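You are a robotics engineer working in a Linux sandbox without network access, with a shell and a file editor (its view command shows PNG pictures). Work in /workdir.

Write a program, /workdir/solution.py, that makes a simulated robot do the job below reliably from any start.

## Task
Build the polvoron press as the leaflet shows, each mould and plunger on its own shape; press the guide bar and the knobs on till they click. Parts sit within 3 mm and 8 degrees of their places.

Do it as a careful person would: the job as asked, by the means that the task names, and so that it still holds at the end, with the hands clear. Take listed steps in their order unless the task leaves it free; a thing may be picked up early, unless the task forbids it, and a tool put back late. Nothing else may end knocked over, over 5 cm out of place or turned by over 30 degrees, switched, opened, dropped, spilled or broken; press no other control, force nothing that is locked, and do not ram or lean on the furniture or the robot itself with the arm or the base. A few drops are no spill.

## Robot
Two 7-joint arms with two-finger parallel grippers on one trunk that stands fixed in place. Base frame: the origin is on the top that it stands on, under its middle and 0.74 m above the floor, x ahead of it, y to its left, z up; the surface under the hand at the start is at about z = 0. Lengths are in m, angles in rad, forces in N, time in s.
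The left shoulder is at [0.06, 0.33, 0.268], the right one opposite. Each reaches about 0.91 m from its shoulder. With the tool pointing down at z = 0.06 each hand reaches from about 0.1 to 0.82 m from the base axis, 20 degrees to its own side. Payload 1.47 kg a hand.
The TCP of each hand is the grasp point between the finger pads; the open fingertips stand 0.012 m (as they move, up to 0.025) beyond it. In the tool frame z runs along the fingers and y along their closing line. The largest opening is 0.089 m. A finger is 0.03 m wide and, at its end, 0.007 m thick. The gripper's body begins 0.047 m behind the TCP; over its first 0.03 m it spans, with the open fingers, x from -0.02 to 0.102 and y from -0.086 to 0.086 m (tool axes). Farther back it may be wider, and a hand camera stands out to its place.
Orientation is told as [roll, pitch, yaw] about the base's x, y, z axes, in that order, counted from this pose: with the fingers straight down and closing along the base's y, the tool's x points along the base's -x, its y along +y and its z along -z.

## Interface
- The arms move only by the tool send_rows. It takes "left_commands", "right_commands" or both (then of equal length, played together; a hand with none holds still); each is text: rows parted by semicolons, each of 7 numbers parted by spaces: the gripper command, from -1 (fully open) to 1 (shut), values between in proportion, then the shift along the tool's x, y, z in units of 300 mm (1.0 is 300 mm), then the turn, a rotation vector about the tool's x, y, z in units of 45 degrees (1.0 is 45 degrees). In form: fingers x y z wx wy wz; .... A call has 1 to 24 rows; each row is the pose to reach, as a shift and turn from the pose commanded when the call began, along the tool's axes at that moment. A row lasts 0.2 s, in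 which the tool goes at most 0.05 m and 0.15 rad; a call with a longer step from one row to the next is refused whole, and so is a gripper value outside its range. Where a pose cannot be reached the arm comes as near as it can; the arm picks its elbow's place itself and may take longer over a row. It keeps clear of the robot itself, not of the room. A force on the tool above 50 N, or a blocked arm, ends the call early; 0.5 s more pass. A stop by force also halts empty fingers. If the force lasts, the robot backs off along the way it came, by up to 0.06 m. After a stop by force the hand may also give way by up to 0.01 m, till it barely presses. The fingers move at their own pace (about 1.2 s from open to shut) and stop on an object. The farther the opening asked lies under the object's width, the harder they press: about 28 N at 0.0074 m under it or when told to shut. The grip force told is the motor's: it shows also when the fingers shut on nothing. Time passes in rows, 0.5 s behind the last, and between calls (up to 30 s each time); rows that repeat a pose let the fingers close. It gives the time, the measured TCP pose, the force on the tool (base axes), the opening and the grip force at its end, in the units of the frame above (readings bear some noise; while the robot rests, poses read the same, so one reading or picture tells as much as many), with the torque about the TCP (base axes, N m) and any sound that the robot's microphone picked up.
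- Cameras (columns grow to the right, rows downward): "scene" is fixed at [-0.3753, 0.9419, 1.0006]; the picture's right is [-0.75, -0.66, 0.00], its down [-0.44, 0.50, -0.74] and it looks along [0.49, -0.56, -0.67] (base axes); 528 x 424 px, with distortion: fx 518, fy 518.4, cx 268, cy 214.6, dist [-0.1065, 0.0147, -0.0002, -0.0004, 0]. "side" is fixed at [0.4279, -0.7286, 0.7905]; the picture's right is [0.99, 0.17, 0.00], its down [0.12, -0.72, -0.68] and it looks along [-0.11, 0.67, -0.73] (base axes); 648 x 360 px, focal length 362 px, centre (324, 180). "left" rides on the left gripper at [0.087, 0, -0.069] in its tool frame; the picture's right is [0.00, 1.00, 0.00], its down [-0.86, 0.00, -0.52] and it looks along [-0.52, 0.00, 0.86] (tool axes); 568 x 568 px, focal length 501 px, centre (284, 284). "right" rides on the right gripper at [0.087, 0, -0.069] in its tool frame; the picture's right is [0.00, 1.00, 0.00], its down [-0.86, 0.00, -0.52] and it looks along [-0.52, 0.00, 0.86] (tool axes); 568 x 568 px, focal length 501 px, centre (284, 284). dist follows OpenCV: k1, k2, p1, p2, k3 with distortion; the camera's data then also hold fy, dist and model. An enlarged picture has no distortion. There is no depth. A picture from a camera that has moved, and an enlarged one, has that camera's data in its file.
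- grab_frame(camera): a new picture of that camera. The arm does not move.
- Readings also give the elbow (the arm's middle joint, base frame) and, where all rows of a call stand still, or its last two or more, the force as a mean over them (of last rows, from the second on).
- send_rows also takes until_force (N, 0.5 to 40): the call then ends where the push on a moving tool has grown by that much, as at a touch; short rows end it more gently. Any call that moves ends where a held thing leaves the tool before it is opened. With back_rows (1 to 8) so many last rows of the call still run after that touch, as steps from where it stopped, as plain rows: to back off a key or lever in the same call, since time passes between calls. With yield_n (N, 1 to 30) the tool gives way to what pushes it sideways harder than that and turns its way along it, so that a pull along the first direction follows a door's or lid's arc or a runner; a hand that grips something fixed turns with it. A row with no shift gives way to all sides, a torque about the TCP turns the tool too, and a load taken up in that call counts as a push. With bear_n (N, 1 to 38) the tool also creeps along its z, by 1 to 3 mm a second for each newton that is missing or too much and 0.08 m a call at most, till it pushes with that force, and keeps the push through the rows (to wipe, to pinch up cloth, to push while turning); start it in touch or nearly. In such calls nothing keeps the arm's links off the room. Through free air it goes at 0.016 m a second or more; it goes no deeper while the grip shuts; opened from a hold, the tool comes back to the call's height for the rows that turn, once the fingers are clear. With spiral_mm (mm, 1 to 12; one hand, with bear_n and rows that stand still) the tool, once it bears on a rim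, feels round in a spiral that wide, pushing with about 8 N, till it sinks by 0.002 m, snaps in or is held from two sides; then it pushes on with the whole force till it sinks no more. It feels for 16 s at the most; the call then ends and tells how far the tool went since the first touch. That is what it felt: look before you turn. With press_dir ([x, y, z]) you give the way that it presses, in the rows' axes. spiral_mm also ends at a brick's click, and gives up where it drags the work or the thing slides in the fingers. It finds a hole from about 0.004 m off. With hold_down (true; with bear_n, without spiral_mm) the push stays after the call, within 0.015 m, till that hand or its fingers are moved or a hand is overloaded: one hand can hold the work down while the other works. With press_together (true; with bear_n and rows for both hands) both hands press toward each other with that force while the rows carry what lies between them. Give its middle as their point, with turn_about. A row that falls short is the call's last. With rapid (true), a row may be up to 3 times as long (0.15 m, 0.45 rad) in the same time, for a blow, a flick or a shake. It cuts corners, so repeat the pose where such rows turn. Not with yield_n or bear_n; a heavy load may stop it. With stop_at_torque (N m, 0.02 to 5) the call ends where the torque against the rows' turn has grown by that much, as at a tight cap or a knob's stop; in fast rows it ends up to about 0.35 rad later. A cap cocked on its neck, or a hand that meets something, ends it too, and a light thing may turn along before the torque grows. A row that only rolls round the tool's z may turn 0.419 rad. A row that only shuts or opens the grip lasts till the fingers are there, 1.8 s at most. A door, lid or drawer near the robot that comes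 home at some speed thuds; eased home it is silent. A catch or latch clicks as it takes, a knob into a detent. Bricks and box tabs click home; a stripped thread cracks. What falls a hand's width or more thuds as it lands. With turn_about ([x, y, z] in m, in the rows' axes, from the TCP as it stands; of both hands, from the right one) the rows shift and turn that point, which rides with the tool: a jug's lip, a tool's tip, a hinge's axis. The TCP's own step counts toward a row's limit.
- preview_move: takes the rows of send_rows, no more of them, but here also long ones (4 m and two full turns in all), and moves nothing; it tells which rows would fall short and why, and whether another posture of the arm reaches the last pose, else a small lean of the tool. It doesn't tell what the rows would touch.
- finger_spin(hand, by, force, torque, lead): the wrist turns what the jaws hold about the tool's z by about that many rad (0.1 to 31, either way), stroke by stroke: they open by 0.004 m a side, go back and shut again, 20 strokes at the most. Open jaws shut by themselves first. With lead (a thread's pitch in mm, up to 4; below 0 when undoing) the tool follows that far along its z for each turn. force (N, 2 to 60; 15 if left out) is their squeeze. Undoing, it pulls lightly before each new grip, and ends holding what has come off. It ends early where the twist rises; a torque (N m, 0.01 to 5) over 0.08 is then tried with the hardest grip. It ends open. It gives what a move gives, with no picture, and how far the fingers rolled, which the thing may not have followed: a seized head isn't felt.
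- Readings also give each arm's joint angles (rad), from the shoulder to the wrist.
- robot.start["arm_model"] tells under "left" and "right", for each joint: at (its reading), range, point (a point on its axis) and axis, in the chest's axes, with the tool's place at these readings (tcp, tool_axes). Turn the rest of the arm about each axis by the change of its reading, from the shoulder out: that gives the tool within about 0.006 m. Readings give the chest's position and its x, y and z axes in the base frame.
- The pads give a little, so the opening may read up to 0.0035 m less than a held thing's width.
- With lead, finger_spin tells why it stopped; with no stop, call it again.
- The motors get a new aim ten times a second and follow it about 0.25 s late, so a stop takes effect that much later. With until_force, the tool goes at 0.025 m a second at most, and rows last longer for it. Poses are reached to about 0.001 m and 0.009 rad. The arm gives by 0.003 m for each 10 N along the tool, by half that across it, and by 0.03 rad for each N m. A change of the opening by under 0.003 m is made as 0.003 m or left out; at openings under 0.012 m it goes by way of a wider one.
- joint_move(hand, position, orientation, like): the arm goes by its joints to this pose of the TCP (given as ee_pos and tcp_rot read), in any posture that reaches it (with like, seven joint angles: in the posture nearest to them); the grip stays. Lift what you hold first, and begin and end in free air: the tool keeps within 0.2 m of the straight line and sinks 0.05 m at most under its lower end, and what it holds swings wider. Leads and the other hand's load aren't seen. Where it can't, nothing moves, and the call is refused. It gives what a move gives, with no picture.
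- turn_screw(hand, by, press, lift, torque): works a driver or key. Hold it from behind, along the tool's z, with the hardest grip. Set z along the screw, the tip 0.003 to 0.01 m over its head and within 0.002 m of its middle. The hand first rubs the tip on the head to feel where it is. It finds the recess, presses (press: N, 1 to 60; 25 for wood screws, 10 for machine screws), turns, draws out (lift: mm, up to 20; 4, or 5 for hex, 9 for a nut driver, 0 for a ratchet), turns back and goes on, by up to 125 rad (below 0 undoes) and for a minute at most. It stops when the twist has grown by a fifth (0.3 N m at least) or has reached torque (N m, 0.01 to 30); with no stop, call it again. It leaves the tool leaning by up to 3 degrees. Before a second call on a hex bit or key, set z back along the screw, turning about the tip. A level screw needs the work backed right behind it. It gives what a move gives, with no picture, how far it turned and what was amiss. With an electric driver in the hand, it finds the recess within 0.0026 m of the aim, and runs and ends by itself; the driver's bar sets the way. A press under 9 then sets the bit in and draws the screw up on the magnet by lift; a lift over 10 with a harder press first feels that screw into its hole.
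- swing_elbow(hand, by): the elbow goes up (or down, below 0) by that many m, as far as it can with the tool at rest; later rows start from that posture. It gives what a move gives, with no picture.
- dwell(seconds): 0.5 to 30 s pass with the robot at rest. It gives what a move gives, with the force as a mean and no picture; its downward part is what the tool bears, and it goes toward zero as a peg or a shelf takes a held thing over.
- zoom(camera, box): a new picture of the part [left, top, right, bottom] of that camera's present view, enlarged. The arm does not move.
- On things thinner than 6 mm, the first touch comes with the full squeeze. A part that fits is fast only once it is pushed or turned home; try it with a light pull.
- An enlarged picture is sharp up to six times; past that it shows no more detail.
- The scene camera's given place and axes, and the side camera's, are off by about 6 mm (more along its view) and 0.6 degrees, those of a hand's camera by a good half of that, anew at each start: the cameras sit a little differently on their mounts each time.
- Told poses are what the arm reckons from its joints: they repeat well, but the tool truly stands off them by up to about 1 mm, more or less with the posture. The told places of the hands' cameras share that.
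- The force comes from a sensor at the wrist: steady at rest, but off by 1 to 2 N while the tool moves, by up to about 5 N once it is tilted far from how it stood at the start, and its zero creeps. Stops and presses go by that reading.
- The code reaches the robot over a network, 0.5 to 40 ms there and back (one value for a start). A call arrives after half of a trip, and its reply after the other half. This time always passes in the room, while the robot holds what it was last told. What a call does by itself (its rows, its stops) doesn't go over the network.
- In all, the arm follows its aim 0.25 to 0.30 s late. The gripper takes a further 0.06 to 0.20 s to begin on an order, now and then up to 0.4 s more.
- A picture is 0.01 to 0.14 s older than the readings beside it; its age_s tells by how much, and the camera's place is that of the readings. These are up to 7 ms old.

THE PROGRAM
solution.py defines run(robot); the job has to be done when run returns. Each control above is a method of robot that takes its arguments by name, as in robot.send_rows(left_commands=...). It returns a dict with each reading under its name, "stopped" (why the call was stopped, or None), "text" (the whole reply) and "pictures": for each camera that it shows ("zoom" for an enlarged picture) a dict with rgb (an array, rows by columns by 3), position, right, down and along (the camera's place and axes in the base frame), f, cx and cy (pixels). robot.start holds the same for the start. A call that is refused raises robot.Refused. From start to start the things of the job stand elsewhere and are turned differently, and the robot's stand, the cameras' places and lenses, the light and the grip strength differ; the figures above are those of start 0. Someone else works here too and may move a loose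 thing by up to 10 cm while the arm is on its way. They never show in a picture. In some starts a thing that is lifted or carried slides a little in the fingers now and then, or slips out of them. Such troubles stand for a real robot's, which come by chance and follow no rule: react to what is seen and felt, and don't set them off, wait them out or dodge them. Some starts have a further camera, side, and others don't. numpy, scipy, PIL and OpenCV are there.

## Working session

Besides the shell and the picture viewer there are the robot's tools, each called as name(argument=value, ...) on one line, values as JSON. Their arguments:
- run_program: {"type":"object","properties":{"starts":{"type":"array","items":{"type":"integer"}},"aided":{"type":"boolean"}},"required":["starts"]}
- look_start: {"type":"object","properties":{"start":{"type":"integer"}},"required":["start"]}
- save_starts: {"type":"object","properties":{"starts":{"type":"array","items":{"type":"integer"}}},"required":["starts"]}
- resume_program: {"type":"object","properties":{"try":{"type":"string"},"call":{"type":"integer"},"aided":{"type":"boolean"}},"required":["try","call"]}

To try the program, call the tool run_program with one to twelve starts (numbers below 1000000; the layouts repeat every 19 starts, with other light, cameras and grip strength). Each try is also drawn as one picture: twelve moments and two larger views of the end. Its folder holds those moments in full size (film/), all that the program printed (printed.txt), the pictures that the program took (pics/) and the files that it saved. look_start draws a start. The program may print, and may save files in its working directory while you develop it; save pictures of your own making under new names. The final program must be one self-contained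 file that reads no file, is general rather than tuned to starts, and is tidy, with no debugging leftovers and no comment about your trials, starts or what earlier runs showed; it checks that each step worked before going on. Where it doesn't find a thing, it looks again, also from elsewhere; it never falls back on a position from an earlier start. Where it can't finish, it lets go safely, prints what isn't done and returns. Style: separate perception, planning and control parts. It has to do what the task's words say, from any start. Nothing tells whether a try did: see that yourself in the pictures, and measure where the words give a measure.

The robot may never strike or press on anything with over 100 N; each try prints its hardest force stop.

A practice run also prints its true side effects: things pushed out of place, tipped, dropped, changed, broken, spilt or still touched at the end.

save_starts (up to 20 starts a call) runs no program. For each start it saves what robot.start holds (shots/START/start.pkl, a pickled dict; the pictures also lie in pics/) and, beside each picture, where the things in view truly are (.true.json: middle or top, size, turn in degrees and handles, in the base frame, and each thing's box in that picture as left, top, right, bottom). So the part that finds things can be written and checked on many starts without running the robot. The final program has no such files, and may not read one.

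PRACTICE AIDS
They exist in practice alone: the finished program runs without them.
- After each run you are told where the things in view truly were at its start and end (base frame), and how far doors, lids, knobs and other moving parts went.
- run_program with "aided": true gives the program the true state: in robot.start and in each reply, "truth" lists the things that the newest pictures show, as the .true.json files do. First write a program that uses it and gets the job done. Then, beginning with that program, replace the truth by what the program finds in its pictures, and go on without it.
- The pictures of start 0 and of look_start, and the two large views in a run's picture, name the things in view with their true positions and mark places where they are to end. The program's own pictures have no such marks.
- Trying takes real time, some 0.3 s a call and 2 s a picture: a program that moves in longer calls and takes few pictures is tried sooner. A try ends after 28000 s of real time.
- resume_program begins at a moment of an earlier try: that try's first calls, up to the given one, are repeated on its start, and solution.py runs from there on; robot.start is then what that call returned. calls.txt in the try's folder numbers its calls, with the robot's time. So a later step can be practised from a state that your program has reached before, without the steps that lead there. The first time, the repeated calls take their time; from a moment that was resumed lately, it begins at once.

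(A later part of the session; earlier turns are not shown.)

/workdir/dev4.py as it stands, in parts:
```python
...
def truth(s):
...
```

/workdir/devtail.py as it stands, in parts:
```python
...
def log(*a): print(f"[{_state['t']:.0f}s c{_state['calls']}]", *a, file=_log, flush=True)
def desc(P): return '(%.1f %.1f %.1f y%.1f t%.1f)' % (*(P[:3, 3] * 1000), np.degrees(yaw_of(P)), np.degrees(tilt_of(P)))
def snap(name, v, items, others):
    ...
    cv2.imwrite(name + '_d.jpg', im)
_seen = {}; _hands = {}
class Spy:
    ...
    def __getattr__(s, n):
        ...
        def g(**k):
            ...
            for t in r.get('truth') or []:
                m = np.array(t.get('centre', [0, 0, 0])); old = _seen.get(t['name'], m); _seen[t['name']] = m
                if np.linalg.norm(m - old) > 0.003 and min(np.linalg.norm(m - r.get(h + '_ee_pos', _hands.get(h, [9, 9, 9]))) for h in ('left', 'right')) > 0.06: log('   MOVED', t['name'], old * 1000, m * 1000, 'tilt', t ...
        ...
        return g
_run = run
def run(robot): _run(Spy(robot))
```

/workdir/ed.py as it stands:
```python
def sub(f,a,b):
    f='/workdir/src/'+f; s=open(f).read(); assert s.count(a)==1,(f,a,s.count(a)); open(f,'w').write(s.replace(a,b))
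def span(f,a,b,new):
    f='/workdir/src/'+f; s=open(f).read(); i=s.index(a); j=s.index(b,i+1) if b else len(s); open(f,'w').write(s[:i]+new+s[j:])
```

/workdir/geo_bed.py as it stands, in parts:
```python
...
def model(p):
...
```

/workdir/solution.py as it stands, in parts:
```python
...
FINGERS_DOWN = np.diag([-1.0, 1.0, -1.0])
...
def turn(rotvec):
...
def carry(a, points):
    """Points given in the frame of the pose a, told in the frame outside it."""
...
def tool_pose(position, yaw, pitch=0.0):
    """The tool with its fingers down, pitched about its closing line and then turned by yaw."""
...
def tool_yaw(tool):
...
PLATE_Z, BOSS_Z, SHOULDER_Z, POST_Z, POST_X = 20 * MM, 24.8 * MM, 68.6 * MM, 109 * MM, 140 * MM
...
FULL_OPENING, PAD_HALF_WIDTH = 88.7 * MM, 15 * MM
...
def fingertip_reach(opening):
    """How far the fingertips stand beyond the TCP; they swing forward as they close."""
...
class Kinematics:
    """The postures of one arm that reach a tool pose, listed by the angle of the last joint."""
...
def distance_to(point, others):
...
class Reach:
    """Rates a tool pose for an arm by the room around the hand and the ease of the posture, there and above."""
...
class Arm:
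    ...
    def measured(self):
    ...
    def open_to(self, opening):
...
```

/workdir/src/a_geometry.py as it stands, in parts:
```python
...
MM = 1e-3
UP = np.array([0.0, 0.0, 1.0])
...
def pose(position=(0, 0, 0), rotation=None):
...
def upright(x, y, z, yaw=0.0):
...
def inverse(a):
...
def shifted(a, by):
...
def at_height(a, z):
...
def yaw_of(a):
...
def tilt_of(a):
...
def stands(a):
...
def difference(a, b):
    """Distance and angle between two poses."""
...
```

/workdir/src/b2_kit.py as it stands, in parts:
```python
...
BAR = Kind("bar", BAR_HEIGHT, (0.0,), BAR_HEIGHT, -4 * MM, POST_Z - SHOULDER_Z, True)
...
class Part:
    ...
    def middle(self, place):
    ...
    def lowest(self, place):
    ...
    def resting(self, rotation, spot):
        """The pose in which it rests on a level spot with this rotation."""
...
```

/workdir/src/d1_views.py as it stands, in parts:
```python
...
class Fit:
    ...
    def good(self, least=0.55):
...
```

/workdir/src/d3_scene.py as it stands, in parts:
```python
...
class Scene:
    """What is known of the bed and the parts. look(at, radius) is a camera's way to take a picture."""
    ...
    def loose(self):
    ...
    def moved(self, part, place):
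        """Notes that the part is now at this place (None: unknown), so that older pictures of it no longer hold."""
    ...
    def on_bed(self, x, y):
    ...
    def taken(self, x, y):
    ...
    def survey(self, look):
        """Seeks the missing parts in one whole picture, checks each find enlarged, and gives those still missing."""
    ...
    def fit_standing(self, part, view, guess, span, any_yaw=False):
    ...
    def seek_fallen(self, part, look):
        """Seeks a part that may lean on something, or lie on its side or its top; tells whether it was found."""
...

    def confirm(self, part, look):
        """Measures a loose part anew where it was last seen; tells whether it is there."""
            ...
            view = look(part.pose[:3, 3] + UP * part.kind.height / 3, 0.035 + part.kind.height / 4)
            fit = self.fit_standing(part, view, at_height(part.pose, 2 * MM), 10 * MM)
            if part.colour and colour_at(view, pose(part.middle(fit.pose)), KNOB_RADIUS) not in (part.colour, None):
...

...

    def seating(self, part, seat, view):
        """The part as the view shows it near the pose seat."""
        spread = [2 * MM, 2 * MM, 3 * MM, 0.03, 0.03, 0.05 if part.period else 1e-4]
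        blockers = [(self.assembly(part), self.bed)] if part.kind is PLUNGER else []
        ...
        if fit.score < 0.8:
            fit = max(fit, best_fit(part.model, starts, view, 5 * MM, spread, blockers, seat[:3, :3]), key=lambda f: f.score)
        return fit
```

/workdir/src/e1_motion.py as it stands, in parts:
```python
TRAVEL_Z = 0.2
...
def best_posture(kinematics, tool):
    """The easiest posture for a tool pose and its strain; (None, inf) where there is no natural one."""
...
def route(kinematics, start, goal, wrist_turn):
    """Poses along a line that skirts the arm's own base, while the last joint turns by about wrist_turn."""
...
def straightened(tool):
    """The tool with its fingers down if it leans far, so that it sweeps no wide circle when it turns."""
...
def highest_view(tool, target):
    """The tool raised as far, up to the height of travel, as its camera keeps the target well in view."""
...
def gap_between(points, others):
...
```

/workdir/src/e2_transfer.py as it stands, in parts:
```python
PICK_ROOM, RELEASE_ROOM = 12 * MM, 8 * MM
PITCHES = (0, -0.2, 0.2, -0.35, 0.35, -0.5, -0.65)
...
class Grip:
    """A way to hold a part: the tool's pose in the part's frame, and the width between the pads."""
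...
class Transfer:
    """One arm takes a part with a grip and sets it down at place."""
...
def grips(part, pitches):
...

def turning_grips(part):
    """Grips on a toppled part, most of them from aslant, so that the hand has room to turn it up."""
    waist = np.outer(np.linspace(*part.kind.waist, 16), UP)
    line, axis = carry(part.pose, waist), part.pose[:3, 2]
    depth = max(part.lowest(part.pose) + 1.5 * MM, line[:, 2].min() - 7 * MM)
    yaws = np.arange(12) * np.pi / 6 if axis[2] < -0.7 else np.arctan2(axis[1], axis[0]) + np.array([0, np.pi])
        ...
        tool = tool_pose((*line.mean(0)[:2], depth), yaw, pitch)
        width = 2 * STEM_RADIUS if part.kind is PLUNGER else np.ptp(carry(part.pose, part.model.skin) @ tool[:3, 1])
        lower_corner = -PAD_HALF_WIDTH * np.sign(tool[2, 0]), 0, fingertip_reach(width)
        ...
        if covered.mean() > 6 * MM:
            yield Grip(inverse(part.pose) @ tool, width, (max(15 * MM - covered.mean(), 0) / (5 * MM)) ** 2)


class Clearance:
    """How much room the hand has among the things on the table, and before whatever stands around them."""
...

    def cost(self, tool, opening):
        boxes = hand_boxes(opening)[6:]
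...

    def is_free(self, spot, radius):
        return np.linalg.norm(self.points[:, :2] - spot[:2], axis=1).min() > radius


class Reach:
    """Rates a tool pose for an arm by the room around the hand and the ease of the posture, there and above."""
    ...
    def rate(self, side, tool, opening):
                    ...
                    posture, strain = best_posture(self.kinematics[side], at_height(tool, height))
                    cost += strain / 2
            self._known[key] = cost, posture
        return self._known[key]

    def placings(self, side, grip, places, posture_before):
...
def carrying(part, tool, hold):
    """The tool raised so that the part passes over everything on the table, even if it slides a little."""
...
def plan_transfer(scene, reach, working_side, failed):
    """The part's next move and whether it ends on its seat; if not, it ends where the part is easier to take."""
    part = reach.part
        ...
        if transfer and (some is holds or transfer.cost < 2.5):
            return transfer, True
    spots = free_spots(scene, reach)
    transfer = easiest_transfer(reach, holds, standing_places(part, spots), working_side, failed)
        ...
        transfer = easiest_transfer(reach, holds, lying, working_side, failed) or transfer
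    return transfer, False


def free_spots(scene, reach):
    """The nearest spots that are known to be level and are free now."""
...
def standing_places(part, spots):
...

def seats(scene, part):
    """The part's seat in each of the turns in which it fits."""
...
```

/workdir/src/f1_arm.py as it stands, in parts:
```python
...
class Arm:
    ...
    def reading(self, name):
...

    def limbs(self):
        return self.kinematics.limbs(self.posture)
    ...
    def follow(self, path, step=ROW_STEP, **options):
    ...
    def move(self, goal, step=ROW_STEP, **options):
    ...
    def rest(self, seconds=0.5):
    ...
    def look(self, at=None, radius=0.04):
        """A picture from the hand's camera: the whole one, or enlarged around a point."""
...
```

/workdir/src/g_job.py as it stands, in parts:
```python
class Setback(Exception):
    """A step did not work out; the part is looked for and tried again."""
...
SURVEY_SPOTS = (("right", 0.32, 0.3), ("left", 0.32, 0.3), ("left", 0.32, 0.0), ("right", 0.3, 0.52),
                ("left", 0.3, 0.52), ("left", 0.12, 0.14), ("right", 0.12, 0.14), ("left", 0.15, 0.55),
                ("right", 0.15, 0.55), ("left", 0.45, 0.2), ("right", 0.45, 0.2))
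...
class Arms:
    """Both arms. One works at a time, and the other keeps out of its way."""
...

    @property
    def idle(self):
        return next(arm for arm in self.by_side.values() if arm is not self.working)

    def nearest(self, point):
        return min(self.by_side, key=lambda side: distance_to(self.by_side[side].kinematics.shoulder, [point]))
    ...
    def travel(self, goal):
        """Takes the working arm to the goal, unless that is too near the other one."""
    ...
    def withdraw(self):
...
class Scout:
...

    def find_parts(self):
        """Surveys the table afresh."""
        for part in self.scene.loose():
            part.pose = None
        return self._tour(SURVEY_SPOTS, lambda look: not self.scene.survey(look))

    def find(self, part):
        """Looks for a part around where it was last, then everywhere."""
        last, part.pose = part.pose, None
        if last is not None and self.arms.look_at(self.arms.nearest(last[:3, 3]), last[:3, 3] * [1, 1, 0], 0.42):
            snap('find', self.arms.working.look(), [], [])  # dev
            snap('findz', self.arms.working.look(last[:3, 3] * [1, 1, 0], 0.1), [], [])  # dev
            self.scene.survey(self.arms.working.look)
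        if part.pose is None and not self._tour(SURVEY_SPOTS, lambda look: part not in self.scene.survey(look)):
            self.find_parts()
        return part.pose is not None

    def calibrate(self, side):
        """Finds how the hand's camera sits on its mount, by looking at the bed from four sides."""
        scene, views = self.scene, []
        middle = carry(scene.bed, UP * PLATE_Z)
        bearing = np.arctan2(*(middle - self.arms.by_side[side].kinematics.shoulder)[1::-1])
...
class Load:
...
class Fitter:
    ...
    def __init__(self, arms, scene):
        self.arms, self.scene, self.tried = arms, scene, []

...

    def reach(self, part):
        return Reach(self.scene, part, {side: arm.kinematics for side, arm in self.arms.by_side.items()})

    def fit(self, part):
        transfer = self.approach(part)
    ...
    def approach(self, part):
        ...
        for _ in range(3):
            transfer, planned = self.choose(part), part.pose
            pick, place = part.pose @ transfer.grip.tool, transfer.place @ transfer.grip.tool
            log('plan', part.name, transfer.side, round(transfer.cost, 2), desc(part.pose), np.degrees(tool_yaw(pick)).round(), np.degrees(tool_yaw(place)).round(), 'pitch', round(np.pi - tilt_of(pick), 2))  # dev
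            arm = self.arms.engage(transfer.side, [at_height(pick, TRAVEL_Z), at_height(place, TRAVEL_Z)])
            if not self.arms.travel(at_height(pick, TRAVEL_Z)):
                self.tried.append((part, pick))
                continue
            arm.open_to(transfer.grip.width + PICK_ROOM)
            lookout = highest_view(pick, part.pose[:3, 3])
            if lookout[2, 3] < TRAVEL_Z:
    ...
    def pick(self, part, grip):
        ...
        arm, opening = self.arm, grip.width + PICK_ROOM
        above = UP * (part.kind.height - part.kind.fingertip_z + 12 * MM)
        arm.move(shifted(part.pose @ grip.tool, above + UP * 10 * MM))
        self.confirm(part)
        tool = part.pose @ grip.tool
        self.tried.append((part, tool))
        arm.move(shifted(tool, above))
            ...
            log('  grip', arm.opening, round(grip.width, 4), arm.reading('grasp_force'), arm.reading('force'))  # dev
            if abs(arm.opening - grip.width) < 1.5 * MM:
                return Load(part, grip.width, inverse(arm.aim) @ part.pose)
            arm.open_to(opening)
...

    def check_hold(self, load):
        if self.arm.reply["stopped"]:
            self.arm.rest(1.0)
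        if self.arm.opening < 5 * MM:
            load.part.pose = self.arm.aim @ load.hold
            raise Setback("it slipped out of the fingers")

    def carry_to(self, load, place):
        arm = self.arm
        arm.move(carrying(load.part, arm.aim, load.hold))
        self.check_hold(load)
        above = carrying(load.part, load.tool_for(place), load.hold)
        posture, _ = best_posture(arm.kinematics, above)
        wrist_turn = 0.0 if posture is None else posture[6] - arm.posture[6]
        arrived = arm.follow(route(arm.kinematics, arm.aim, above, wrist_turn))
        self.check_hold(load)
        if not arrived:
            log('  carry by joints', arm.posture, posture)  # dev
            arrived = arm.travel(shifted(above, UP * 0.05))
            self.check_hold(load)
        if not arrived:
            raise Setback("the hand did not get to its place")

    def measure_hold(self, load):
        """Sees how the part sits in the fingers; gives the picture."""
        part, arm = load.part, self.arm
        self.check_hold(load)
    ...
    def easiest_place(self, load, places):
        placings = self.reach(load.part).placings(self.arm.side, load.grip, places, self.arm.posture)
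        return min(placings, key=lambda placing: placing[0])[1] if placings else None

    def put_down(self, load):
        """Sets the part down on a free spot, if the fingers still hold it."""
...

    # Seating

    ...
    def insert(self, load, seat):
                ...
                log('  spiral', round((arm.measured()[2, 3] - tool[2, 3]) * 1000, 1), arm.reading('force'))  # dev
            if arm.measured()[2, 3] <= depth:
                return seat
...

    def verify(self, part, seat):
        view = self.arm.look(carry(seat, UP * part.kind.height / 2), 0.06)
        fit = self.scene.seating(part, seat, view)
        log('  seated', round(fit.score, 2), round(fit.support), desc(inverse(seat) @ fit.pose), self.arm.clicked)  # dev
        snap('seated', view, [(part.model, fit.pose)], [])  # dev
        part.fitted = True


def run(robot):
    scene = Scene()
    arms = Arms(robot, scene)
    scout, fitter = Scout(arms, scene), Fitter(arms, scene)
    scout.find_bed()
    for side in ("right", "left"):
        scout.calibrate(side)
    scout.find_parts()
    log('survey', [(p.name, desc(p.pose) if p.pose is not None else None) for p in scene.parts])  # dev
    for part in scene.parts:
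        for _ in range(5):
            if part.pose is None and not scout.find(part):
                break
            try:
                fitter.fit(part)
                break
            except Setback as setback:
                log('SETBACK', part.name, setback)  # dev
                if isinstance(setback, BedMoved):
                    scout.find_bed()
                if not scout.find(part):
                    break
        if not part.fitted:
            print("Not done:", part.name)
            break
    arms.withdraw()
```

```bash
cd /workdir; python3 - <<'E'
from ed import *
sub('e2_transfer.py','''    """The part's next move and whether it ends on its seat; if not, it ends where the part is easier to take."""''','''    """The part's next move: onto its seat if that can be done, else to where it is easier to take. None if stuck."""''')
sub('e2_transfer.py','            return transfer, True\n','            return transfer\n')
sub('e2_transfer.py','    return transfer, False\n','    return transfer\n')
sub('d3_scene.py','self.fit_standing(part, view, at_height(part.pose, 2 * MM), 10 * MM)','self.fit_standing(part, view, upright(*part.pose[:2, 3], 2 * MM, yaw_of(part.pose)), 10 * MM)')
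sub('d3_scene.py','''    def seating(self, part, seat, view):
        """The part as the view shows it near the pose seat."""
''','''    def seating(self, part, seat, look):
        """The part as the camera sees it near the pose seat."""
        view = look(part.middle(seat), 0.06)
''')
sub('d3_scene.py','''seat[:3, :3]), key=lambda f: f.score)
        return fit''','''seat[:3, :3]), key=lambda f: f.score)
        log('  seated', round(fit.score, 2), round(fit.support), desc(inverse(seat) @ fit.pose))  # dev
        snap('seated', view, [(part.model, fit.pose)], [])  # dev
        return fit''')
span('g_job.py','    def find_parts(','    def calibrate(','''    def find_parts(self):
        """Surveys the table afresh."""
        for part in self.scene.loose():
            self.scene.moved(part, None)
        return self._tour(SURVEY_SPOTS, lambda look: not self.scene.survey(look))

    def find(self, part):
        """Looks for a part around where it was last, then everywhere; it may have fallen over."""
        def seek(look):
            snap('find', look(), [], [])  # dev
            return (part.kind is not BAR and scene.seek_fallen(part, look)) or part not in scene.survey(look)

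        scene, last = self.scene, part.pose
        scene.moved(part, None)
        spot = None if last is None else last[:3, 3] * [1, 1, 0]
        near = spot is not None and self.arms.look_at(self.arms.nearest(spot), spot, 0.42) and seek(self.arms.working.look)
        if not near and not self._tour(SURVEY_SPOTS, seek):
            self.find_parts()
        return part.pose is not None

''')
span('g_job.py','    def fit(self, part):','    def confirm(','''    def advance(self, part):
        """Moves the part once: onto its seat, or first to where it stands better."""
        transfer = self.approach(part)
        load = self.pick(part, transfer.grip)
        if not self.scene.on_bed(*transfer.place[:2, 3]):
            return self.set_down(load, transfer.place)
        try:
            self.carry_to(load, transfer.place)
            seat = self.insert(load, transfer.place)
        except Setback:
            places = standing_places(part, free_spots(self.scene, self.reach(part)))
            self.set_down(load, self.easiest_place(load, places))
            raise
        if part.kind.clicks:
            self.press()
        self.release(load)
        self.scene.moved(part, seat)
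        self.verify(part, seat)

    # Taking hold

''')
sub('g_job.py','''            transfer, planned = self.choose(part), part.pose
''','''            failed = [tool for tried, tool in self.tried if tried is part]
            transfer, planned = plan_transfer(self.scene, self.reach(part), self.arm.side, failed), part.pose
            if not transfer:
                raise Setback("there is no way to take it")
''')
sub('g_job.py',"'pitch', round(np.pi - tilt_of(pick), 2))","'pitch', np.arcsin([pick[2, 0], place[2, 0]]), desc(transfer.place))")
sub('g_job.py','highest_view(pick, part.pose[:3, 3])','highest_view(pick, part.pose[:3, 3] if stands(part.pose) else part.middle(part.pose))')
sub('g_job.py','''        above = UP * (part.kind.height - part.kind.fingertip_z + 12 * MM)
''','''        standing = stands(part.pose)
        above = part.pose[:3, 2] * (part.kind.height - part.kind.fingertip_z + 12 * MM) if standing else UP * 0.035
''')
sub('g_job.py','''            if abs(arm.opening - grip.width) < 1.5 * MM:
                return Load(part, grip.width, inverse(arm.aim) @ part.pose)''','''            if abs(arm.opening - grip.width) < (1.5 * MM if standing else 6 * MM) and arm.holds:
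                return Load(part, arm.opening, inverse(arm.aim) @ part.pose)''')
sub('f1_arm.py','    def limbs(','''    @property
    def holds(self):
        return self.fingers == 1 and self.opening > 4 * MM

    def limbs(''')
span('g_job.py','    def check_hold(','    def measure_hold(','''    def check_hold(self, load):
        if self.arm.reply["stopped"]:
            self.arm.rest(1.0)
        if not self.arm.holds:
            self.scene.moved(load.part, self.arm.aim @ load.hold)
            raise Setback("it slipped out of the fingers")

    def carry_to(self, load, place):
        arm = self.arm
        self.check_hold(load)
        arm.move(carrying(load.part, arm.aim, load.hold))
        self.check_hold(load)
        above = carrying(load.part, load.tool_for(place), load.hold)
        start, end = (carrying(load.part, straightened(tool), load.hold) for tool in (arm.aim, above))
        posture, _ = best_posture(arm.kinematics, end)
        wrist_turn = 0.0 if posture is None else posture[6] - arm.posture[6]
        arrived = arm.follow([*route(arm.kinematics, start, end, wrist_turn), above])
        self.check_hold(load)
        if not arrived:
            log('  carry by joints', arm.posture, posture)  # dev
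            arrived = self.arms.travel(shifted(above, UP * 0.05))
            self.check_hold(load)
        if not arrived:
            raise Setback("the hand did not get to its place")

''')
span('g_job.py','    def put_down(','    # Seating','''    def set_down(self, load, place):
        """Sets the part down at the place or, failing that, back where it was taken."""
        arm, part = self.arm, load.part
        for place in [part.pose] if place is None else [place, part.pose]:
            with contextlib.suppress(Setback):
                self.carry_to(load, place)
                break
        with contextlib.suppress(Setback):
            self.measure_hold(load)
        self.check_hold(load)
        tool = load.tool_for(place)
        arm.follow([at_height(tool, arm.aim[2, 3]), shifted(tool, UP * 0.04)])
        arm.move(shifted(tool, -UP * 0.015), 5 * MM, until_force=4)
        self.check_hold(load)
        log('  set down', desc(arm.aim @ load.hold), arm.reading('force'))  # dev
        self.scene.moved(part, arm.aim @ load.hold)
        self.release(load)

''')
span('g_job.py','    def verify(',None,'''    def verify(self, part, seat):
        """Sees that the part sits where it should, and that it has clicked if it has to."""
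        fit = self.scene.seating(part, seat, self.arm.look)
        if not (fit.good() and is_home(part, fit.pose, seat)) and self.arms.look_at(self.arm.side, seat[:3, 3], 0.3):
            fit = self.scene.seating(part, seat, self.arm.look)
            self.arms.travel(at_height(self.released, TRAVEL_Z))
        if not fit.good():
            raise Setback("it is not on its seat")
        self.scene.moved(part, fit.pose)
        if part.kind.clicks and not self.arm.clicked and np.hypot(*(fit.pose - seat)[:2, 3]) < 3 * MM:
            self.press_from_above(part, seat)
        part.fitted = self.arm.clicked if part.kind.clicks else is_home(part, fit.pose, seat)


def is_home(part, place, seat):
    offset = inverse(seat) @ place
    return np.hypot(*offset[:2, 3]) < 3 * MM and abs(offset[2, 3]) < 3.5 * MM and difference(seat, place)[1] < 0.1


def run(robot):
    scene = Scene()
    arms = Arms(robot, scene)
    scout, fitter = Scout(arms, scene), Fitter(arms, scene)
    scout.find_bed()
    for side in ("right", "left"):
        scout.calibrate(side)
    scout.find_parts()
    log('survey', [(p.name, desc(p.pose) if p.pose is not None else None) for p in scene.parts])  # dev
    experiment(scene, arms, scout, fitter)  # dev
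    for part in scene.parts:
        for _ in range(8):
            if part.fitted or (part.pose is None and not scout.find(part)):
                break
            try:
                fitter.advance(part)
            except Setback as setback:
                log('SETBACK', part.name, setback)  # dev
                if isinstance(setback, BedMoved):
                    scout.find_bed()
                if not scout.find(part):
                    break
        if not part.fitted:
            print("Not done:", part.name)
            break
    arms.withdraw()
''')
E
cat build.sh
```

```text
#!/bin/bash
# build.sh dev|final
cd /workdir; python3 - "$1" <<'P'
import glob,sys
s='\n\n'.join(open(f).read().rstrip('\n')+'\n' for f in sorted(glob.glob('src/*.py')))
if sys.argv[1]=='dev': s+=open('devtail.py').read()
else: s=''.join(l for l in s.splitlines(True) if not l.rstrip().endswith('# dev'))
open('solution.py','w').write(s)
P
python3 -c "compile(open('/workdir/solution.py').read(),'s','exec')"
```

```bash
cd /workdir; python3 - <<'E'
from ed import *
span('g_job.py','    def verify(','def is_home','''    def verify(self, part, seat):
        """Sees whether the part sits where it should. One that has to click is home only when it did."""
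        part.fitted = part.kind.clicks and self.arm.clicked
        if not part.fitted:
            fit = self.scene.seating(part, seat, self.arm.look)
            if not (fit.good() and is_home(fit.pose, seat)) and self.arms.look_at(self.arm.side, seat[:3, 3], 0.3):
                fit = self.scene.seating(part, seat, self.arm.look)
            if not fit.good():
                raise Setback("it is not on its seat")
            self.scene.moved(part, fit.pose)
            part.fitted = is_home(fit.pose, seat) and not part.kind.clicks
        log('  fitted', part.name, part.fitted)  # dev


''')
sub('g_job.py','def is_home(part, place, seat):','def is_home(place, seat):')
sub('g_job.py','''        self.release(load)
        self.scene.moved(part, seat)
''','''        self.release(load)
        if part.kind.clicks and not self.arm.clicked:
            self.press_from_above(part, seat)
        self.scene.moved(part, seat)
''')
sub('g_job.py','            if arm.measured()[2, 3] <= depth:','            if arm.measured()[2, 3] <= depth or (kind.clicks and arm.clicked):')
s=open('devtail.py').read()
if 'def experiment' not in s: open('devtail.py','w').write(s.replace("_run = run\n","def experiment(*a): pass\n_run = run\n"))
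E
cat > exp_drop.py <<'E'

def experiment(scene, arms, scout, fitter):
    """Drops parts from a tilted hand, then lets the program recover them."""
    import random
    rnd = random.Random(int(scene.bed[1, 3] * 1e6))
    for part in rnd.sample(scene.parts[:5], 2) + rnd.sample(scene.parts[5:10], 2) + rnd.sample(scene.parts[11:], 4):
        try:
            transfer = fitter.approach(part); load = fitter.pick(part, transfer.grip); arm = fitter.arm
            arm.move(shifted(arm.aim, UP * 0.1))
            tool = tool_pose(arm.aim[:3, 3], tool_yaw(arm.aim), rnd.uniform(0.5, 1.1))
            arm.move(tool); arm.move(at_height(tool, rnd.uniform(0.07, 0.1)))
            arm.open_to(0.06); arm.rest(2.0); arm.move(at_height(tool, 0.2))
            for _ in range(4):
                ok = scout.find(part)
                log('EXP found', part.name, ok, ok and desc(part.pose), ok and part.middle(part.pose) * 1000, 'truth', _truth.get(part.name))
                if not ok or tilt_of(part.pose) < 0.1: break
                try:
                    transfer = fitter.approach(part); load = fitter.pick(part, transfer.grip)
                    if scene.on_bed(*transfer.place[:2, 3]): fitter.set_down(load, fitter.easiest_place(load, standing_places(part, free_spots(scene, fitter.reach(part)))))
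                    else: fitter.set_down(load, transfer.place)
                except Setback as e: log('EXP SETBACK', part.name, e)
        except Setback as e:
            log('EXP SETBACK', part.name, e); scout.find(part)
    scene.parts[:] = []
E
python3 - <<'E'
s=open('/workdir/devtail.py').read()
s=s.replace("_seen = {}; _hands = {}","_seen = {}; _hands = {}; _truth = {}")
s=s.replace("                m = np.array(t.get('centre'","                _truth[t['name']] = (np.array(t.get('centre', [0, 0, 0])) * 1000, t.get('tilt'), _state['calls'])\n                m = np.array(t.get('centre'")
open('/workdir/devtail.py','w').write(s)
E
./build.sh dev; cat exp_drop.py >> solution.py; python3 names.py; cat > t18.py <<'E'
exec(open('/workdir/t10.py').read().split("if __name__")[0])
import random
for s in (0,7,12):
    st=pickle.load(open(f'shots/{s}/start.pkl','rb'));T=truth(s)
    K={k:Kinematics(st['arm_model'][k],np.array(st['chest position'])) for k in('left','right')}
    for name,top in (('round plunger',0),('square plunger',0),('red knob',0),('red knob',1),('square mould',0)):
        S=Scene();S.bed=tpose(T['press bed'])
        for p in S.parts: p.pose=tpose(T[p.name]) if p.name in T else None
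        S.level_spots=[p.pose[:3,3].copy() for p in S.parts if p.pose is not None and p.kind is not BAR]
        part=next(p for p in S.parts if p.name==name)
        if part.pose is None: continue
        for p in S.parts:
            if p is part: break
            p.fitted=True
        yaw=random.uniform(0,6.28);part.pose=part.resting(FINGERS_DOWN if top else turn(UP*yaw)@part.on_side,part.pose[:3,3])
        t=time.time();tr=plan_transfer(S,Reach(S,part,K),'left',[])
        print(s,name,top,round(yaw,1),tr and (tr.side,round(tr.cost,1),round(tr.grip.cost,1),np.arcsin([(part.pose@tr.grip.tool)[2,0],(tr.place@tr.grip.tool)[2,0]]),desc(tr.place)),round(time.time()-t))
E
python3 t18.py
```

```text
undefined []
unused ['_', 'time']
0 round plunger 0 3.6 ('left', np.float64(2.3), 0.0, array([-0.4  ,  1.291]), '[256. 207.   4.] yaw 180.00 tilt 0.00') 3
0 square plunger 0 2.6 ('left', np.float64(1.5), np.float64(0.1), array([-0.5  ,  1.191]), '[ 443.99 -214.21    4.  ] yaw -60.00 tilt 0.00') 2
0 red knob 0 1.3 ('left', np.float64(0.5), np.float64(0.0), array([-0.15, -0.15]), '[475.9  384.67  15.75] yaw 159.45 tilt 90.00') 2
0 red knob 1 0.7 ('left', np.float64(7.7), np.float64(2.8), array([-0.6  ,  0.971]), '[447.39 323.49  15.75] yaw -92.36 tilt 90.00') 3
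0 square mould 0 1.1 ('left', np.float64(2.6), np.float64(0.6), array([ 1.   , -0.571]), '[433. 235.   4.] yaw 120.00 tilt 0.00') 1
7 round plunger 0 0.5 ('left', np.float64(1.3), 0.0, array([0.15, 0.15]), '[505.42 417.86  20.3 ] yaw 164.85 tilt 96.88') 1
7 square plunger 0 0.5 ('left', np.float64(0.7), np.float64(0.0), array([-0.5  ,  1.191]), '[ 476. -123.    4.] yaw -60.00 tilt 0.00') 2
7 red knob 0 1.9 ('left', np.float64(0.4), np.float64(0.0), array([-0.15, -0.15]), '[420.42 589.27  15.75] yaw -172.34 tilt 90.00') 2
7 red knob 1 0.7 ('left', np.float64(9.1), np.float64(2.8), array([-0.6  ,  0.971]), '[242.41 493.14  15.75] yaw -74.16 tilt 90.00') 3
7 square mould 0 1.9 ('left', np.float64(2.8), np.float64(0.1), array([1., 1.]), '[256.78 486.31  21.56] yaw -168.89 tilt 90.00') 1
12 round plunger 0 0.1 ('right', np.float64(2.1), np.float64(0.0), array([-0.5  ,  1.191]), '[427. 122.   4.] yaw 30.00 tilt 0.00') 2
12 square plunger 0 5.1 ('right', np.float64(2.3), np.float64(0.0), array([-0.5  ,  1.191]), '[ 331. -322.    4.] yaw -120.00 tilt 0.00') 3
12 red knob 0 1.1 ('left', np.float64(0.5), np.float64(0.0), array([-0.15, -0.15]), '[474.83 282.61  15.75] yaw 145.46 tilt 90.00') 2
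12 red knob 1 2.8 ('left', np.float64(9.9), np.float64(2.8), array([-0.6  ,  0.971]), '[377.08 199.7   15.75] yaw 129.76 tilt 90.00') 4
12 square mould 0 0.8 ('left', np.float64(2.0), np.float64(0.6), array([ 1.   , -0.571]), '[474. 204.   4.] yaw 0.00 tilt 0.00') 1
```

```bash
cd /workdir; python3 - <<'E'
from ed import *
sub('e2_transfer.py','''                    cost += strain / 2
''','''                    cost += strain / 2
                if np.isfinite(cost) and height < TRAVEL_Z:
                    cost += self.clearance.arm_cost(self.kinematics[side].limbs(posture))
''')
sub('e2_transfer.py','    def is_free(','''    def arm_cost(self, limbs):
        """The same for the forearm and the wrist, which come low when the hand leans far."""
        wrist = limbs[6:18]
        gap = min(wrist[:, 2].min() - 15 * MM, gap_between(wrist, self.points) if wrist[:, 2].min() < 0.22 else 1)
        return np.inf if gap < 0.075 else (max(0.11 - gap, 0) / 0.02) ** 2

    def is_free(''')
E
cat > t18.py <<'E'
exec(open('/workdir/t10.py').read().split("if __name__")[0])
import random
random.seed(int(sys.argv[1]))
for s in random.sample(range(19),5):
    st=pickle.load(open(f'shots/{s}/start.pkl','rb'));T=truth(s)
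    K={k:Kinematics(st['arm_model'][k],np.array(st['chest position'])) for k in('left','right')}
    out=[]
    for name,top in (('oval plunger',0),('round plunger',0),('square plunger',0),('red knob',0),('green knob',1),('oval mould',0),('triangular mould',0)):
        S=Scene();S.bed=tpose(T['press bed'])
        for p in S.parts: p.pose=tpose(T[p.name]) if p.name in T else None
        S.level_spots=[p.pose[:3,3].copy() for p in S.parts if p.pose is not None and p.kind is not BAR]
        part=next(p for p in S.parts if p.name==name)
        if part.pose is None: continue
        for p in S.parts:
            if p is part: break
            p.fitted=True
        yaw=random.uniform(0,6.28);part.pose=part.resting(FINGERS_DOWN if top else turn(UP*yaw)@part.on_side,part.pose[:3,3])
        o=name[:2]+name.split()[1][0]+':'
        for i in range(4):
            tr=plan_transfer(S,Reach(S,part,K),'left',[])
            if not tr: o+='NONE';break
            part.pose=tr.place;o+=('S' if stands(tr.place) else 'L')+f'{tr.cost:.0f}'
            if stands(tr.place): break
        out.append(o)
    print(s,*out)
E
python3 t18.py 1 & python3 t18.py 2; wait
```

```text
4 ovp:S2 rop:S2 sqp:S1 rek:L1S8 grk:L5L0L0L0 ovm:L0L0L0L0 trm:S3
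2 ovp:S12 rop:S3 sqp:S2 rek:L0S11 grk:L6S8 ovm:S5 trm:S2
8 ovp:S4 rop:S10 sqp:S3 rek:L0S5 grk:L5S6 ovm:S5 trm:S2
3 ovp:S5 rop:S5 sqp:S3 rek:L0S7 grk:L5S6 ovm:S4 trm:S3
7 ovp:S3 rop:L1S2 sqp:S1 rek:S6 grk:L6S8 ovm:L0S5 trm:S6
1 ovp:S3 rop:S3 sqp:S3 rek:L0L0L0L0 grk:L5S7 ovm:S5 trm:L1S2
2 ovp:S4 rop:S3 sqp:S6 rek:S8 grk:L6S8 ovm:S7 trm:L1S3
17 ovp:S7 rop:S2 sqp:S2 rek:L0L0L0L0 grk:L6S6 ovm:L0S6 trm:S6
11 ovp:S3 rop:S4 sqp:S2 rek:L0S10 grk:L6L0S10 ovm:S3 trm:S3
13 ovp:S6 rop:S6 sqp:S3 rek:L0L0L0L0 grk:L5S6 ovm:S9 trm:S4
```

```bash
cd /workdir; python3 - <<'E'
from ed import *
sub('e2_transfer.py','def turning_grips(part):','def turning_grips(part, place):')
sub('e2_transfer.py','line, axis = carry(part.pose, waist), part.pose[:3, 2]','line, axis = carry(place, waist), place[:3, 2]')
sub('e2_transfer.py','max(part.lowest(part.pose) + 1.5','max(part.lowest(place) + 1.5')
sub('e2_transfer.py','np.ptp(carry(part.pose, part.model.skin) @','np.ptp(carry(place, part.model.skin) @')
sub('e2_transfer.py','yield Grip(inverse(part.pose) @ tool, width','yield Grip(inverse(place) @ tool, width')
span('e2_transfer.py','class Reach:','def seats(','''class Planner:
    """Plans the moves of one part. It shuns the tool poses in which taking the part has failed."""

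    def __init__(self, scene, part, kinematics, working_side, failed):
        self.scene, self.part, self.kinematics = scene, part, kinematics
        self.working_side, self.failed = working_side, failed
        self.clearance, self._rated = Clearance(scene, part), {}

    def next_move(self):
        """Onto the seat if that can be done, else to where the part is easier to take; None if it is stuck."""
        part = self.part
        if not stands(part.pose):
            direct = self._standing_up(part.pose)
            return direct if direct and direct.cost < 10 else self._laying_better() or direct
        for pitches in (PITCHES[:1], PITCHES):
            direct = self._easiest(part.pose, grips(part, pitches), seats(self.scene, part))
            if direct and direct.cost < 2.5:
                break
        return direct or self._easiest(part.pose, grips(part, PITCHES), self.resting_places(np.eye(3)))

    def _standing_up(self, start):
        return self._easiest(start, turning_grips(self.part, start), self.resting_places(np.eye(3)))

    def _laying_better(self):
        holds = list(turning_grips(self.part, self.part.pose))
        for place in self.resting_places(self.part.on_side):
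            first = self._easiest(self.part.pose, holds, [place])
            second = first and first.cost < 12 and self._standing_up(place)
            if second and second.cost < 8:
                return first
        return None

    def resting_places(self, rotation):
        """Poses with this rotation, turned every way, on the nearest spots that are known to be level and free."""
        part, here = self.part, [self.part.pose[:3, 3]]
        spots = [spot for spot in self.scene.level_spots if part.kind is not BAR and self.clearance.is_free(spot, 0.04)
                 and not (tilt_of(part.pose) < 0.06 and distance_to(spot, here) < 0.02)]
        return [part.resting(turn(UP * yaw) @ rotation, spot) for spot in sorted(spots, key=lambda s: distance_to(s, here))[:6]
                for yaw in np.arange(12) * np.pi / 6]

    def _easiest(self, start, holds, places):
        picks, best = [], None
        for side, grip in itertools.product(self.kinematics, holds):
            pick = start @ grip.tool
            cost, posture = self._rate(side, pick, grip.width + PICK_ROOM)
            alike = np.array([pick[:3, 1] @ tool[:3, 1] for tool in self.failed if difference(pick, tool)[0] < 0.02])
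            cost += grip.cost + (side != self.working_side) + (3 * alike ** 2 + 2 * np.maximum(alike, 0)).sum()
            picks.append((cost, side, grip, posture))
        for cost, side, grip, posture in sorted(picks, key=lambda pick: pick[0]):
            if cost < (best.cost if best else np.inf):
                more, place = self.placing(side, grip, places, posture)
                if cost + more < (best.cost if best else np.inf):
                    best = Transfer(side, grip, place, cost + more)
        return best

    def placing(self, side, grip, places, posture_before):
        """The cost and the place where the arm most easily sets down what it holds; (inf, None) if nowhere."""
        corners = carry(grip.tool, [(x, 0, fingertip_reach(grip.width)) for x in (-PAD_HALF_WIDTH, PAD_HALF_WIDTH)])
        options = [(np.inf, None)]
        for place in places:
            if self.part.kind is BAR or carry(place, corners)[:, 2].min() > self.part.lowest(place) - 4 * MM:
                cost, posture = self._rate(side, place @ grip.tool, grip.width + RELEASE_ROOM)
                if np.isfinite(cost):
                    options.append((cost + 0.25 * abs(posture[6] - posture_before[6]), place))
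        return min(options, key=lambda option: option[0])

    def _rate(self, side, tool, opening):
        """A tool pose's cost by the room around the arm and the ease of the posture, and the posture above it."""
        key = side, *np.round(tool[:3].ravel(), 3)
        if key not in self._rated:
            others = [kinematics.shoulder for name, kinematics in self.kinematics.items() if name != side]
            crowding = max(0.45 - distance_to(tool[:3, 3], others), 0) / 0.13
            cost, posture = self.clearance.hand_cost(tool, opening) + crowding ** 2, None
            for height in (tool[2, 3], max(tool[2, 3] + 0.03, TRAVEL_Z)):
                if np.isfinite(cost):
                    posture, strain = best_posture(self.kinematics[side], at_height(tool, height))
                    cost += strain / 2
                if np.isfinite(cost) and height < TRAVEL_Z:
                    cost += self.clearance.wrist_cost(self.kinematics[side].limbs(posture))
            self._rated[key] = cost, posture
        return self._rated[key]


def carrying(part, tool, hold):
    """The tool raised so that the part passes over everything on the table, even if it slides a little."""
    height = POST_Z + (55 if part.kind is BAR else 25) * MM
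    return shifted(tool, UP * max(height - part.lowest(tool @ hold), 0))


''')
sub('e2_transfer.py','    def cost(self, tool, opening):','    def hand_cost(self, tool, opening):')
sub('e2_transfer.py','def arm_cost(','def wrist_cost(')
span('g_job.py','    def reach(self, part):','    def advance','''    def planner(self, part):
        kinematics = {side: arm.kinematics for side, arm in self.arms.by_side.items()}
        return Planner(self.scene, part, kinematics, self.arm.side, self.tried.get(part, []))

''')
sub('g_job.py','self.arms, self.scene, self.tried = arms, scene, []','self.arms, self.scene, self.tried = arms, scene, {part: [] for part in scene.parts}')
sub('g_job.py','self.tried.get(part, [])','self.tried[part]')
sub('g_job.py','self.tried.append((part, pick))','self.tried[part].append(pick)')
sub('g_job.py','self.tried.append((part, tool))','self.tried[part].append(tool)')
sub('g_job.py','''            failed = [tool for tried, tool in self.tried if tried is part]
            transfer, planned = plan_transfer(self.scene, self.reach(part), self.arm.side, failed), part.pose
''','''            transfer, planned = self.planner(part).next_move(), part.pose
''')
sub('g_job.py','''            places = standing_places(part, free_spots(self.scene, self.reach(part)))
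            self.set_down(load, self.easiest_place(load, places))
''','''            self.set_down(load, self.easiest_place(load, self.planner(part).resting_places(np.eye(3))))
''')
span('g_job.py','        placings = self.reach(load.part)','    def set_down','''        return self.planner(load.part).placing(self.arm.side, load.grip, places, self.arm.posture)[1]

''')
E
sed -i "s/plan_transfer(S,Reach(S,part,K),'left',\[\])/Planner(S,part,K,'left',[]).next_move()/" t18.py; sed -i 's/standing_places(part, free_spots(scene, fitter.reach(part)))/fitter.planner(part).resting_places(np.eye(3))/' exp_drop.py
time (python3 t18.py 1 & python3 t18.py 2; wait); ./build.sh dev; cat exp_drop.py >> solution.py; python3 names.py
```

```text
1 ovp:S3 rop:S3 sqp:S3 rek:L0S7 grk:L11S6 ovm:S5 trm:L2S2
2 ovp:S4 rop:S3 sqp:S6 rek:S8 grk:L10S6 ovm:S7 trm:L4S2
17 ovp:S7 rop:S2 sqp:S2 rek:L0S8 grk:L10S6 ovm:L1S7 trm:S6
11 ovp:S3 rop:S4 sqp:S2 rek:L0S7 grk:L11S5 ovm:S3 trm:S3
13 ovp:S6 rop:S6 sqp:S3 rek:L1S8 grk:L11S6 ovm:S9 trm:S4
4 ovp:S2 rop:S2 sqp:S1 rek:L1S7 grk:L8S5 ovm:L0S7 trm:S3
2 ovp:L8S1 rop:S3 sqp:S2 rek:L1S8 grk:L10S6 ovm:S5 trm:S2
8 ovp:S4 rop:S10 sqp:S3 rek:L1S8 grk:L10S6 ovm:S5 trm:S2
3 ovp:S5 rop:S5 sqp:S3 rek:L1S8 grk:L10S6 ovm:S4 trm:S3
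7 ovp:S3 rop:L2S6 sqp:S1 rek:S6 grk:L8S5 ovm:L1S5 trm:S6
undefined []
unused ['_', 'time']
real	1m41.382s
user	3m15.174s
sys	0m0.405s
```

run_program(starts=[57,60,64], aided=true)

```text
start 57: the program ran to its end; ended at 755 s after 722 calls; force stops 0; side effects: none; picture: runs/013_start57/film.png
truly, at the start (base frame, m): press bed middle [0.337, 0.013, 0.055], turned 14.0 degrees; round mould middle [0.433, 0.235, 0.016], turned -144.0 degrees; round plunger middle [0.364, -0.173, 0.039], turned -155.0 degrees; square mould middle [0.256, 0.207, 0.016], turned -175.0 degrees; square plunger middle [0.462, -0.141, 0.039], turned -43.0 degrees; oval mould middle [0.447, 0.314, 0.016], turned 64.0 degrees; oval plunger middle [0.13, -0.206, 0.039], turned 77.0 degrees; triangular mould middle [0.344, 0.225, 0.016], turned -13.0 degrees; triangular plunger middle [0.44, -0.214, 0.043], turned 87.0 degrees; six-sided mould middle [0.269, 0.298, 0.016], turned 40.0 degrees; six-sided plunger middle [0.327, -0.275, 0.043], turned -12.0 degrees; red knob middle [0.411, 0.388, 0.014], turned -90.0 degrees; blue knob middle [0.221, 0.424, 0.014], turned -46.0 degrees; yellow knob middle [0.467, 0.388, 0.014], turned -90.0 degrees; green knob middle [0.299, 0.388, 0.014], turned -90.0 degrees; purple knob middle [0.355, 0.388, 0.014], turned -90.0 degrees
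truly, at the end (base frame, m): press bed middle [0.337, 0.013, 0.055], turned 14.0 degrees; round mould middle [0.433, 0.235, 0.016], turned -144.0 degrees; round plunger middle [0.364, -0.173, 0.039], turned -155.0 degrees; square mould middle [0.336, 0.095, 0.021], turned 43.0 degrees; square plunger middle [0.462, -0.141, 0.039], turned -43.0 degrees; oval mould middle [0.447, 0.312, 0.016], turned 64.0 degrees; oval plunger middle [0.145, -0.127, 0.039], turned 46.0 degrees; triangular mould middle [0.354, 0.116, 0.012], turned -35.0 degrees; triangular plunger middle [0.44, -0.214, 0.043], turned 87.0 degrees; six-sided mould middle [0.269, 0.298, 0.016], turned 40.0 degrees; six-sided plunger middle [0.427, -0.303, 0.014], turned 165.0 degrees; red knob middle [0.494, 0.292, 0.016], turned 99.0 degrees; blue knob middle [0.215, 0.425, 0.014], turned -69.0 degrees; yellow knob middle [0.414, 0.349, 0.016], turned 10.0 degrees; green knob middle [0.238, 0.347, 0.016], turned -61.0 degrees; purple knob middle [0.381, 0.438, 0.023], turned -87.0 degrees

start 60: the program ran to its end; ended at 618 s after 525 calls; force stops 0; side effects: none; picture: runs/013_start60/film.png
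truly, at the start (base frame, m): press bed middle [0.315, -0.142, 0.055], turned -12.0 degrees; round mould middle [0.226, 0.035, 0.012], turned 172.0 degrees; round plunger middle [0.348, -0.439, 0.043], turned -167.0 degrees; square mould middle [0.389, 0.135, 0.016], turned -13.0 degrees; square plunger middle [0.412, -0.326, 0.043], turned -20.0 degrees; oval mould middle [0.48, 0.191, 0.016], turned -94.0 degrees; oval plunger middle [0.248, -0.314, 0.043], turned -15.0 degrees; triangular mould middle [0.275, 0.211, 0.016], turned 160.0 degrees; triangular plunger middle [0.437, -0.405, 0.043], turned 178.0 degrees; six-sided mould middle [0.483, 0.124, 0.016], turned 75.0 degrees; six-sided plunger middle [0.329, -0.368, 0.043], turned -151.0 degrees; red knob middle [0.411, 0.288, 0.014], turned -90.0 degrees; blue knob middle [0.132, 0.16, 0.01], turned 36.0 degrees; yellow knob middle [0.467, 0.288, 0.014], turned -90.0 degrees; green knob middle [0.299, 0.288, 0.014], turned -90.0 degrees; purple knob middle [0.355, 0.288, 0.014], turned -90.0 degrees
truly, at the end (base frame, m): press bed middle [0.315, -0.142, 0.055], turned -12.0 degrees; round mould middle [0.226, 0.035, 0.012], turned 172.0 degrees; round plunger middle [0.348, -0.439, 0.043], turned -167.0 degrees; square mould middle [0.41, 0.102, 0.022], turned -86.0 degrees; square plunger middle [0.412, -0.326, 0.043], turned -20.0 degrees; oval mould middle [0.48, 0.19, 0.016], turned -95.0 degrees; oval plunger middle [0.25, -0.313, 0.043], turned -121.0 degrees; triangular mould middle [0.276, 0.126, 0.016], turned -41.0 degrees; triangular plunger middle [0.437, -0.405, 0.043], turned 178.0 degrees; six-sided mould middle [0.483, 0.124, 0.016], turned 75.0 degrees; six-sided plunger middle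 [0.306, -0.339, 0.043], turned -145.0 degrees; red knob middle [0.348, 0.287, 0.016], turned 121.0 degrees; blue knob middle [0.132, 0.16, 0.01], turned 36.0 degrees; yellow knob middle [0.479, 0.3, 0.014], turned -90.0 degrees; green knob middle [0.299, 0.288, 0.014], turned -90.0 degrees; purple knob middle [0.488, 0.222, 0.016], turned 3.0 degrees

start 64: the program crashed; ended at 788 s after 761 calls; force stops 0; side effects: none; picture: runs/013_start64/film.png
truly, at the start (base frame, m): press bed middle [0.332, 0.133, 0.055], turned -175.0 degrees; round mould middle [0.482, 0.495, 0.016], turned 97.0 degrees; round plunger middle [0.484, 0.028, 0.039], turned -117.0 degrees; square mould middle [0.211, 0.349, 0.012], turned -150.0 degrees; square plunger middle [0.374, -0.037, 0.043], turned -92.0 degrees; oval mould middle [0.468, 0.428, 0.016], turned -12.0 degrees; oval plunger middle [0.115, -0.009, 0.039], turned -40.0 degrees; triangular mould middle [0.437, 0.329, 0.012], turned 110.0 degrees; triangular plunger middle [0.426, -0.022, 0.043], turned 105.0 degrees; six-sided mould middle [0.245, 0.484, 0.016], turned 128.0 degrees; six-sided plunger middle [0.476, -0.123, 0.043], turned -94.0 degrees; red knob middle [0.411, 0.588, 0.014], turned -90.0 degrees; blue knob middle [0.13, 0.642, 0.01], turned -130.0 degrees; yellow knob middle [0.467, 0.588, 0.014], turned -90.0 degrees; green knob middle [0.299, 0.588, 0.014], turned -90.0 degrees; purple knob middle [0.355, 0.588, 0.014], turned -90.0 degrees
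truly, at the end (base frame, m): press bed middle [0.332, 0.133, 0.055], turned -175.0 degrees; round mould middle [0.485, 0.484, 0.016], turned 169.0 degrees; round plunger middle [0.484, 0.028, 0.039], turned -117.0 degrees; square mould middle [0.211, 0.349, 0.012], turned -150.0 degrees; square plunger middle [0.374, -0.037, 0.043], turned -92.0 degrees; oval mould middle [0.466, 0.427, 0.016], turned -11.0 degrees; oval plunger middle [0.115, -0.009, 0.039], turned -40.0 degrees; triangular mould middle [0.437, 0.329, 0.012], turned 110.0 degrees; triangular plunger middle [0.428, -0.021, 0.014], turned 32.0 degrees; six-sided mould middle [0.372, 0.606, 0.025], turned 131.0 degrees; six-sided plunger middle [0.497, -0.1, 0.043], turned -76.0 degrees; red knob middle [0.415, 0.587, 0.014], turned -94.0 degrees; blue knob middle [0.13, 0.642, 0.01], turned -130.0 degrees; yellow knob middle [0.453, 0.573, 0.014], turned -67.0 degrees; green knob middle [0.292, 0.557, 0.016], turned -11.0 degrees; purple knob middle [0.357, 0.591, 0.014], turned -87.0 degrees
Traceback (most recent call last):
  File "solution.py", line 1962, in run
    def run(robot): _run(Spy(robot))
                    ~~~~^^^^^^^^^^^^
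  File "solution.py", line 1906, in run
    experiment(scene, arms, scout, fitter)  # dev
    ~~~~~~~~~~^^^^^^^^^^^^^^^^^^^^^^^^^^^^
  File "solution.py", line 1970, in experiment
    transfer = fitter.approach(part); load = fitter.pick(part, transfer.grip); arm = fitter.arm
  File "solution.py", line 1682, in approach
    transfer, planned = self.planner(part).next_move(), part.pose
                        ~~~~~~~~~~~~^^^^^^
  File "solution.py", line 1650, in planner
    return Planner(self.scene, part, kinematics, self.arm.side, self.tried[part])
  File "solution.py", line 1291, in __init__
    self.clearance, self._rated = Clearance(scene, part), {}
                                  ~~~~~~~~~^^^^^^^^^^^^^
  File "solution.py", line 1256, in __init__
    self.far_side = max(self.points[:, 0].max(), without.pose[0, 3], 0.48) + 0.03
                                                 ~~~~~~~~~~~~^^^^^^
TypeError: 'NoneType' object is not subscriptable
```

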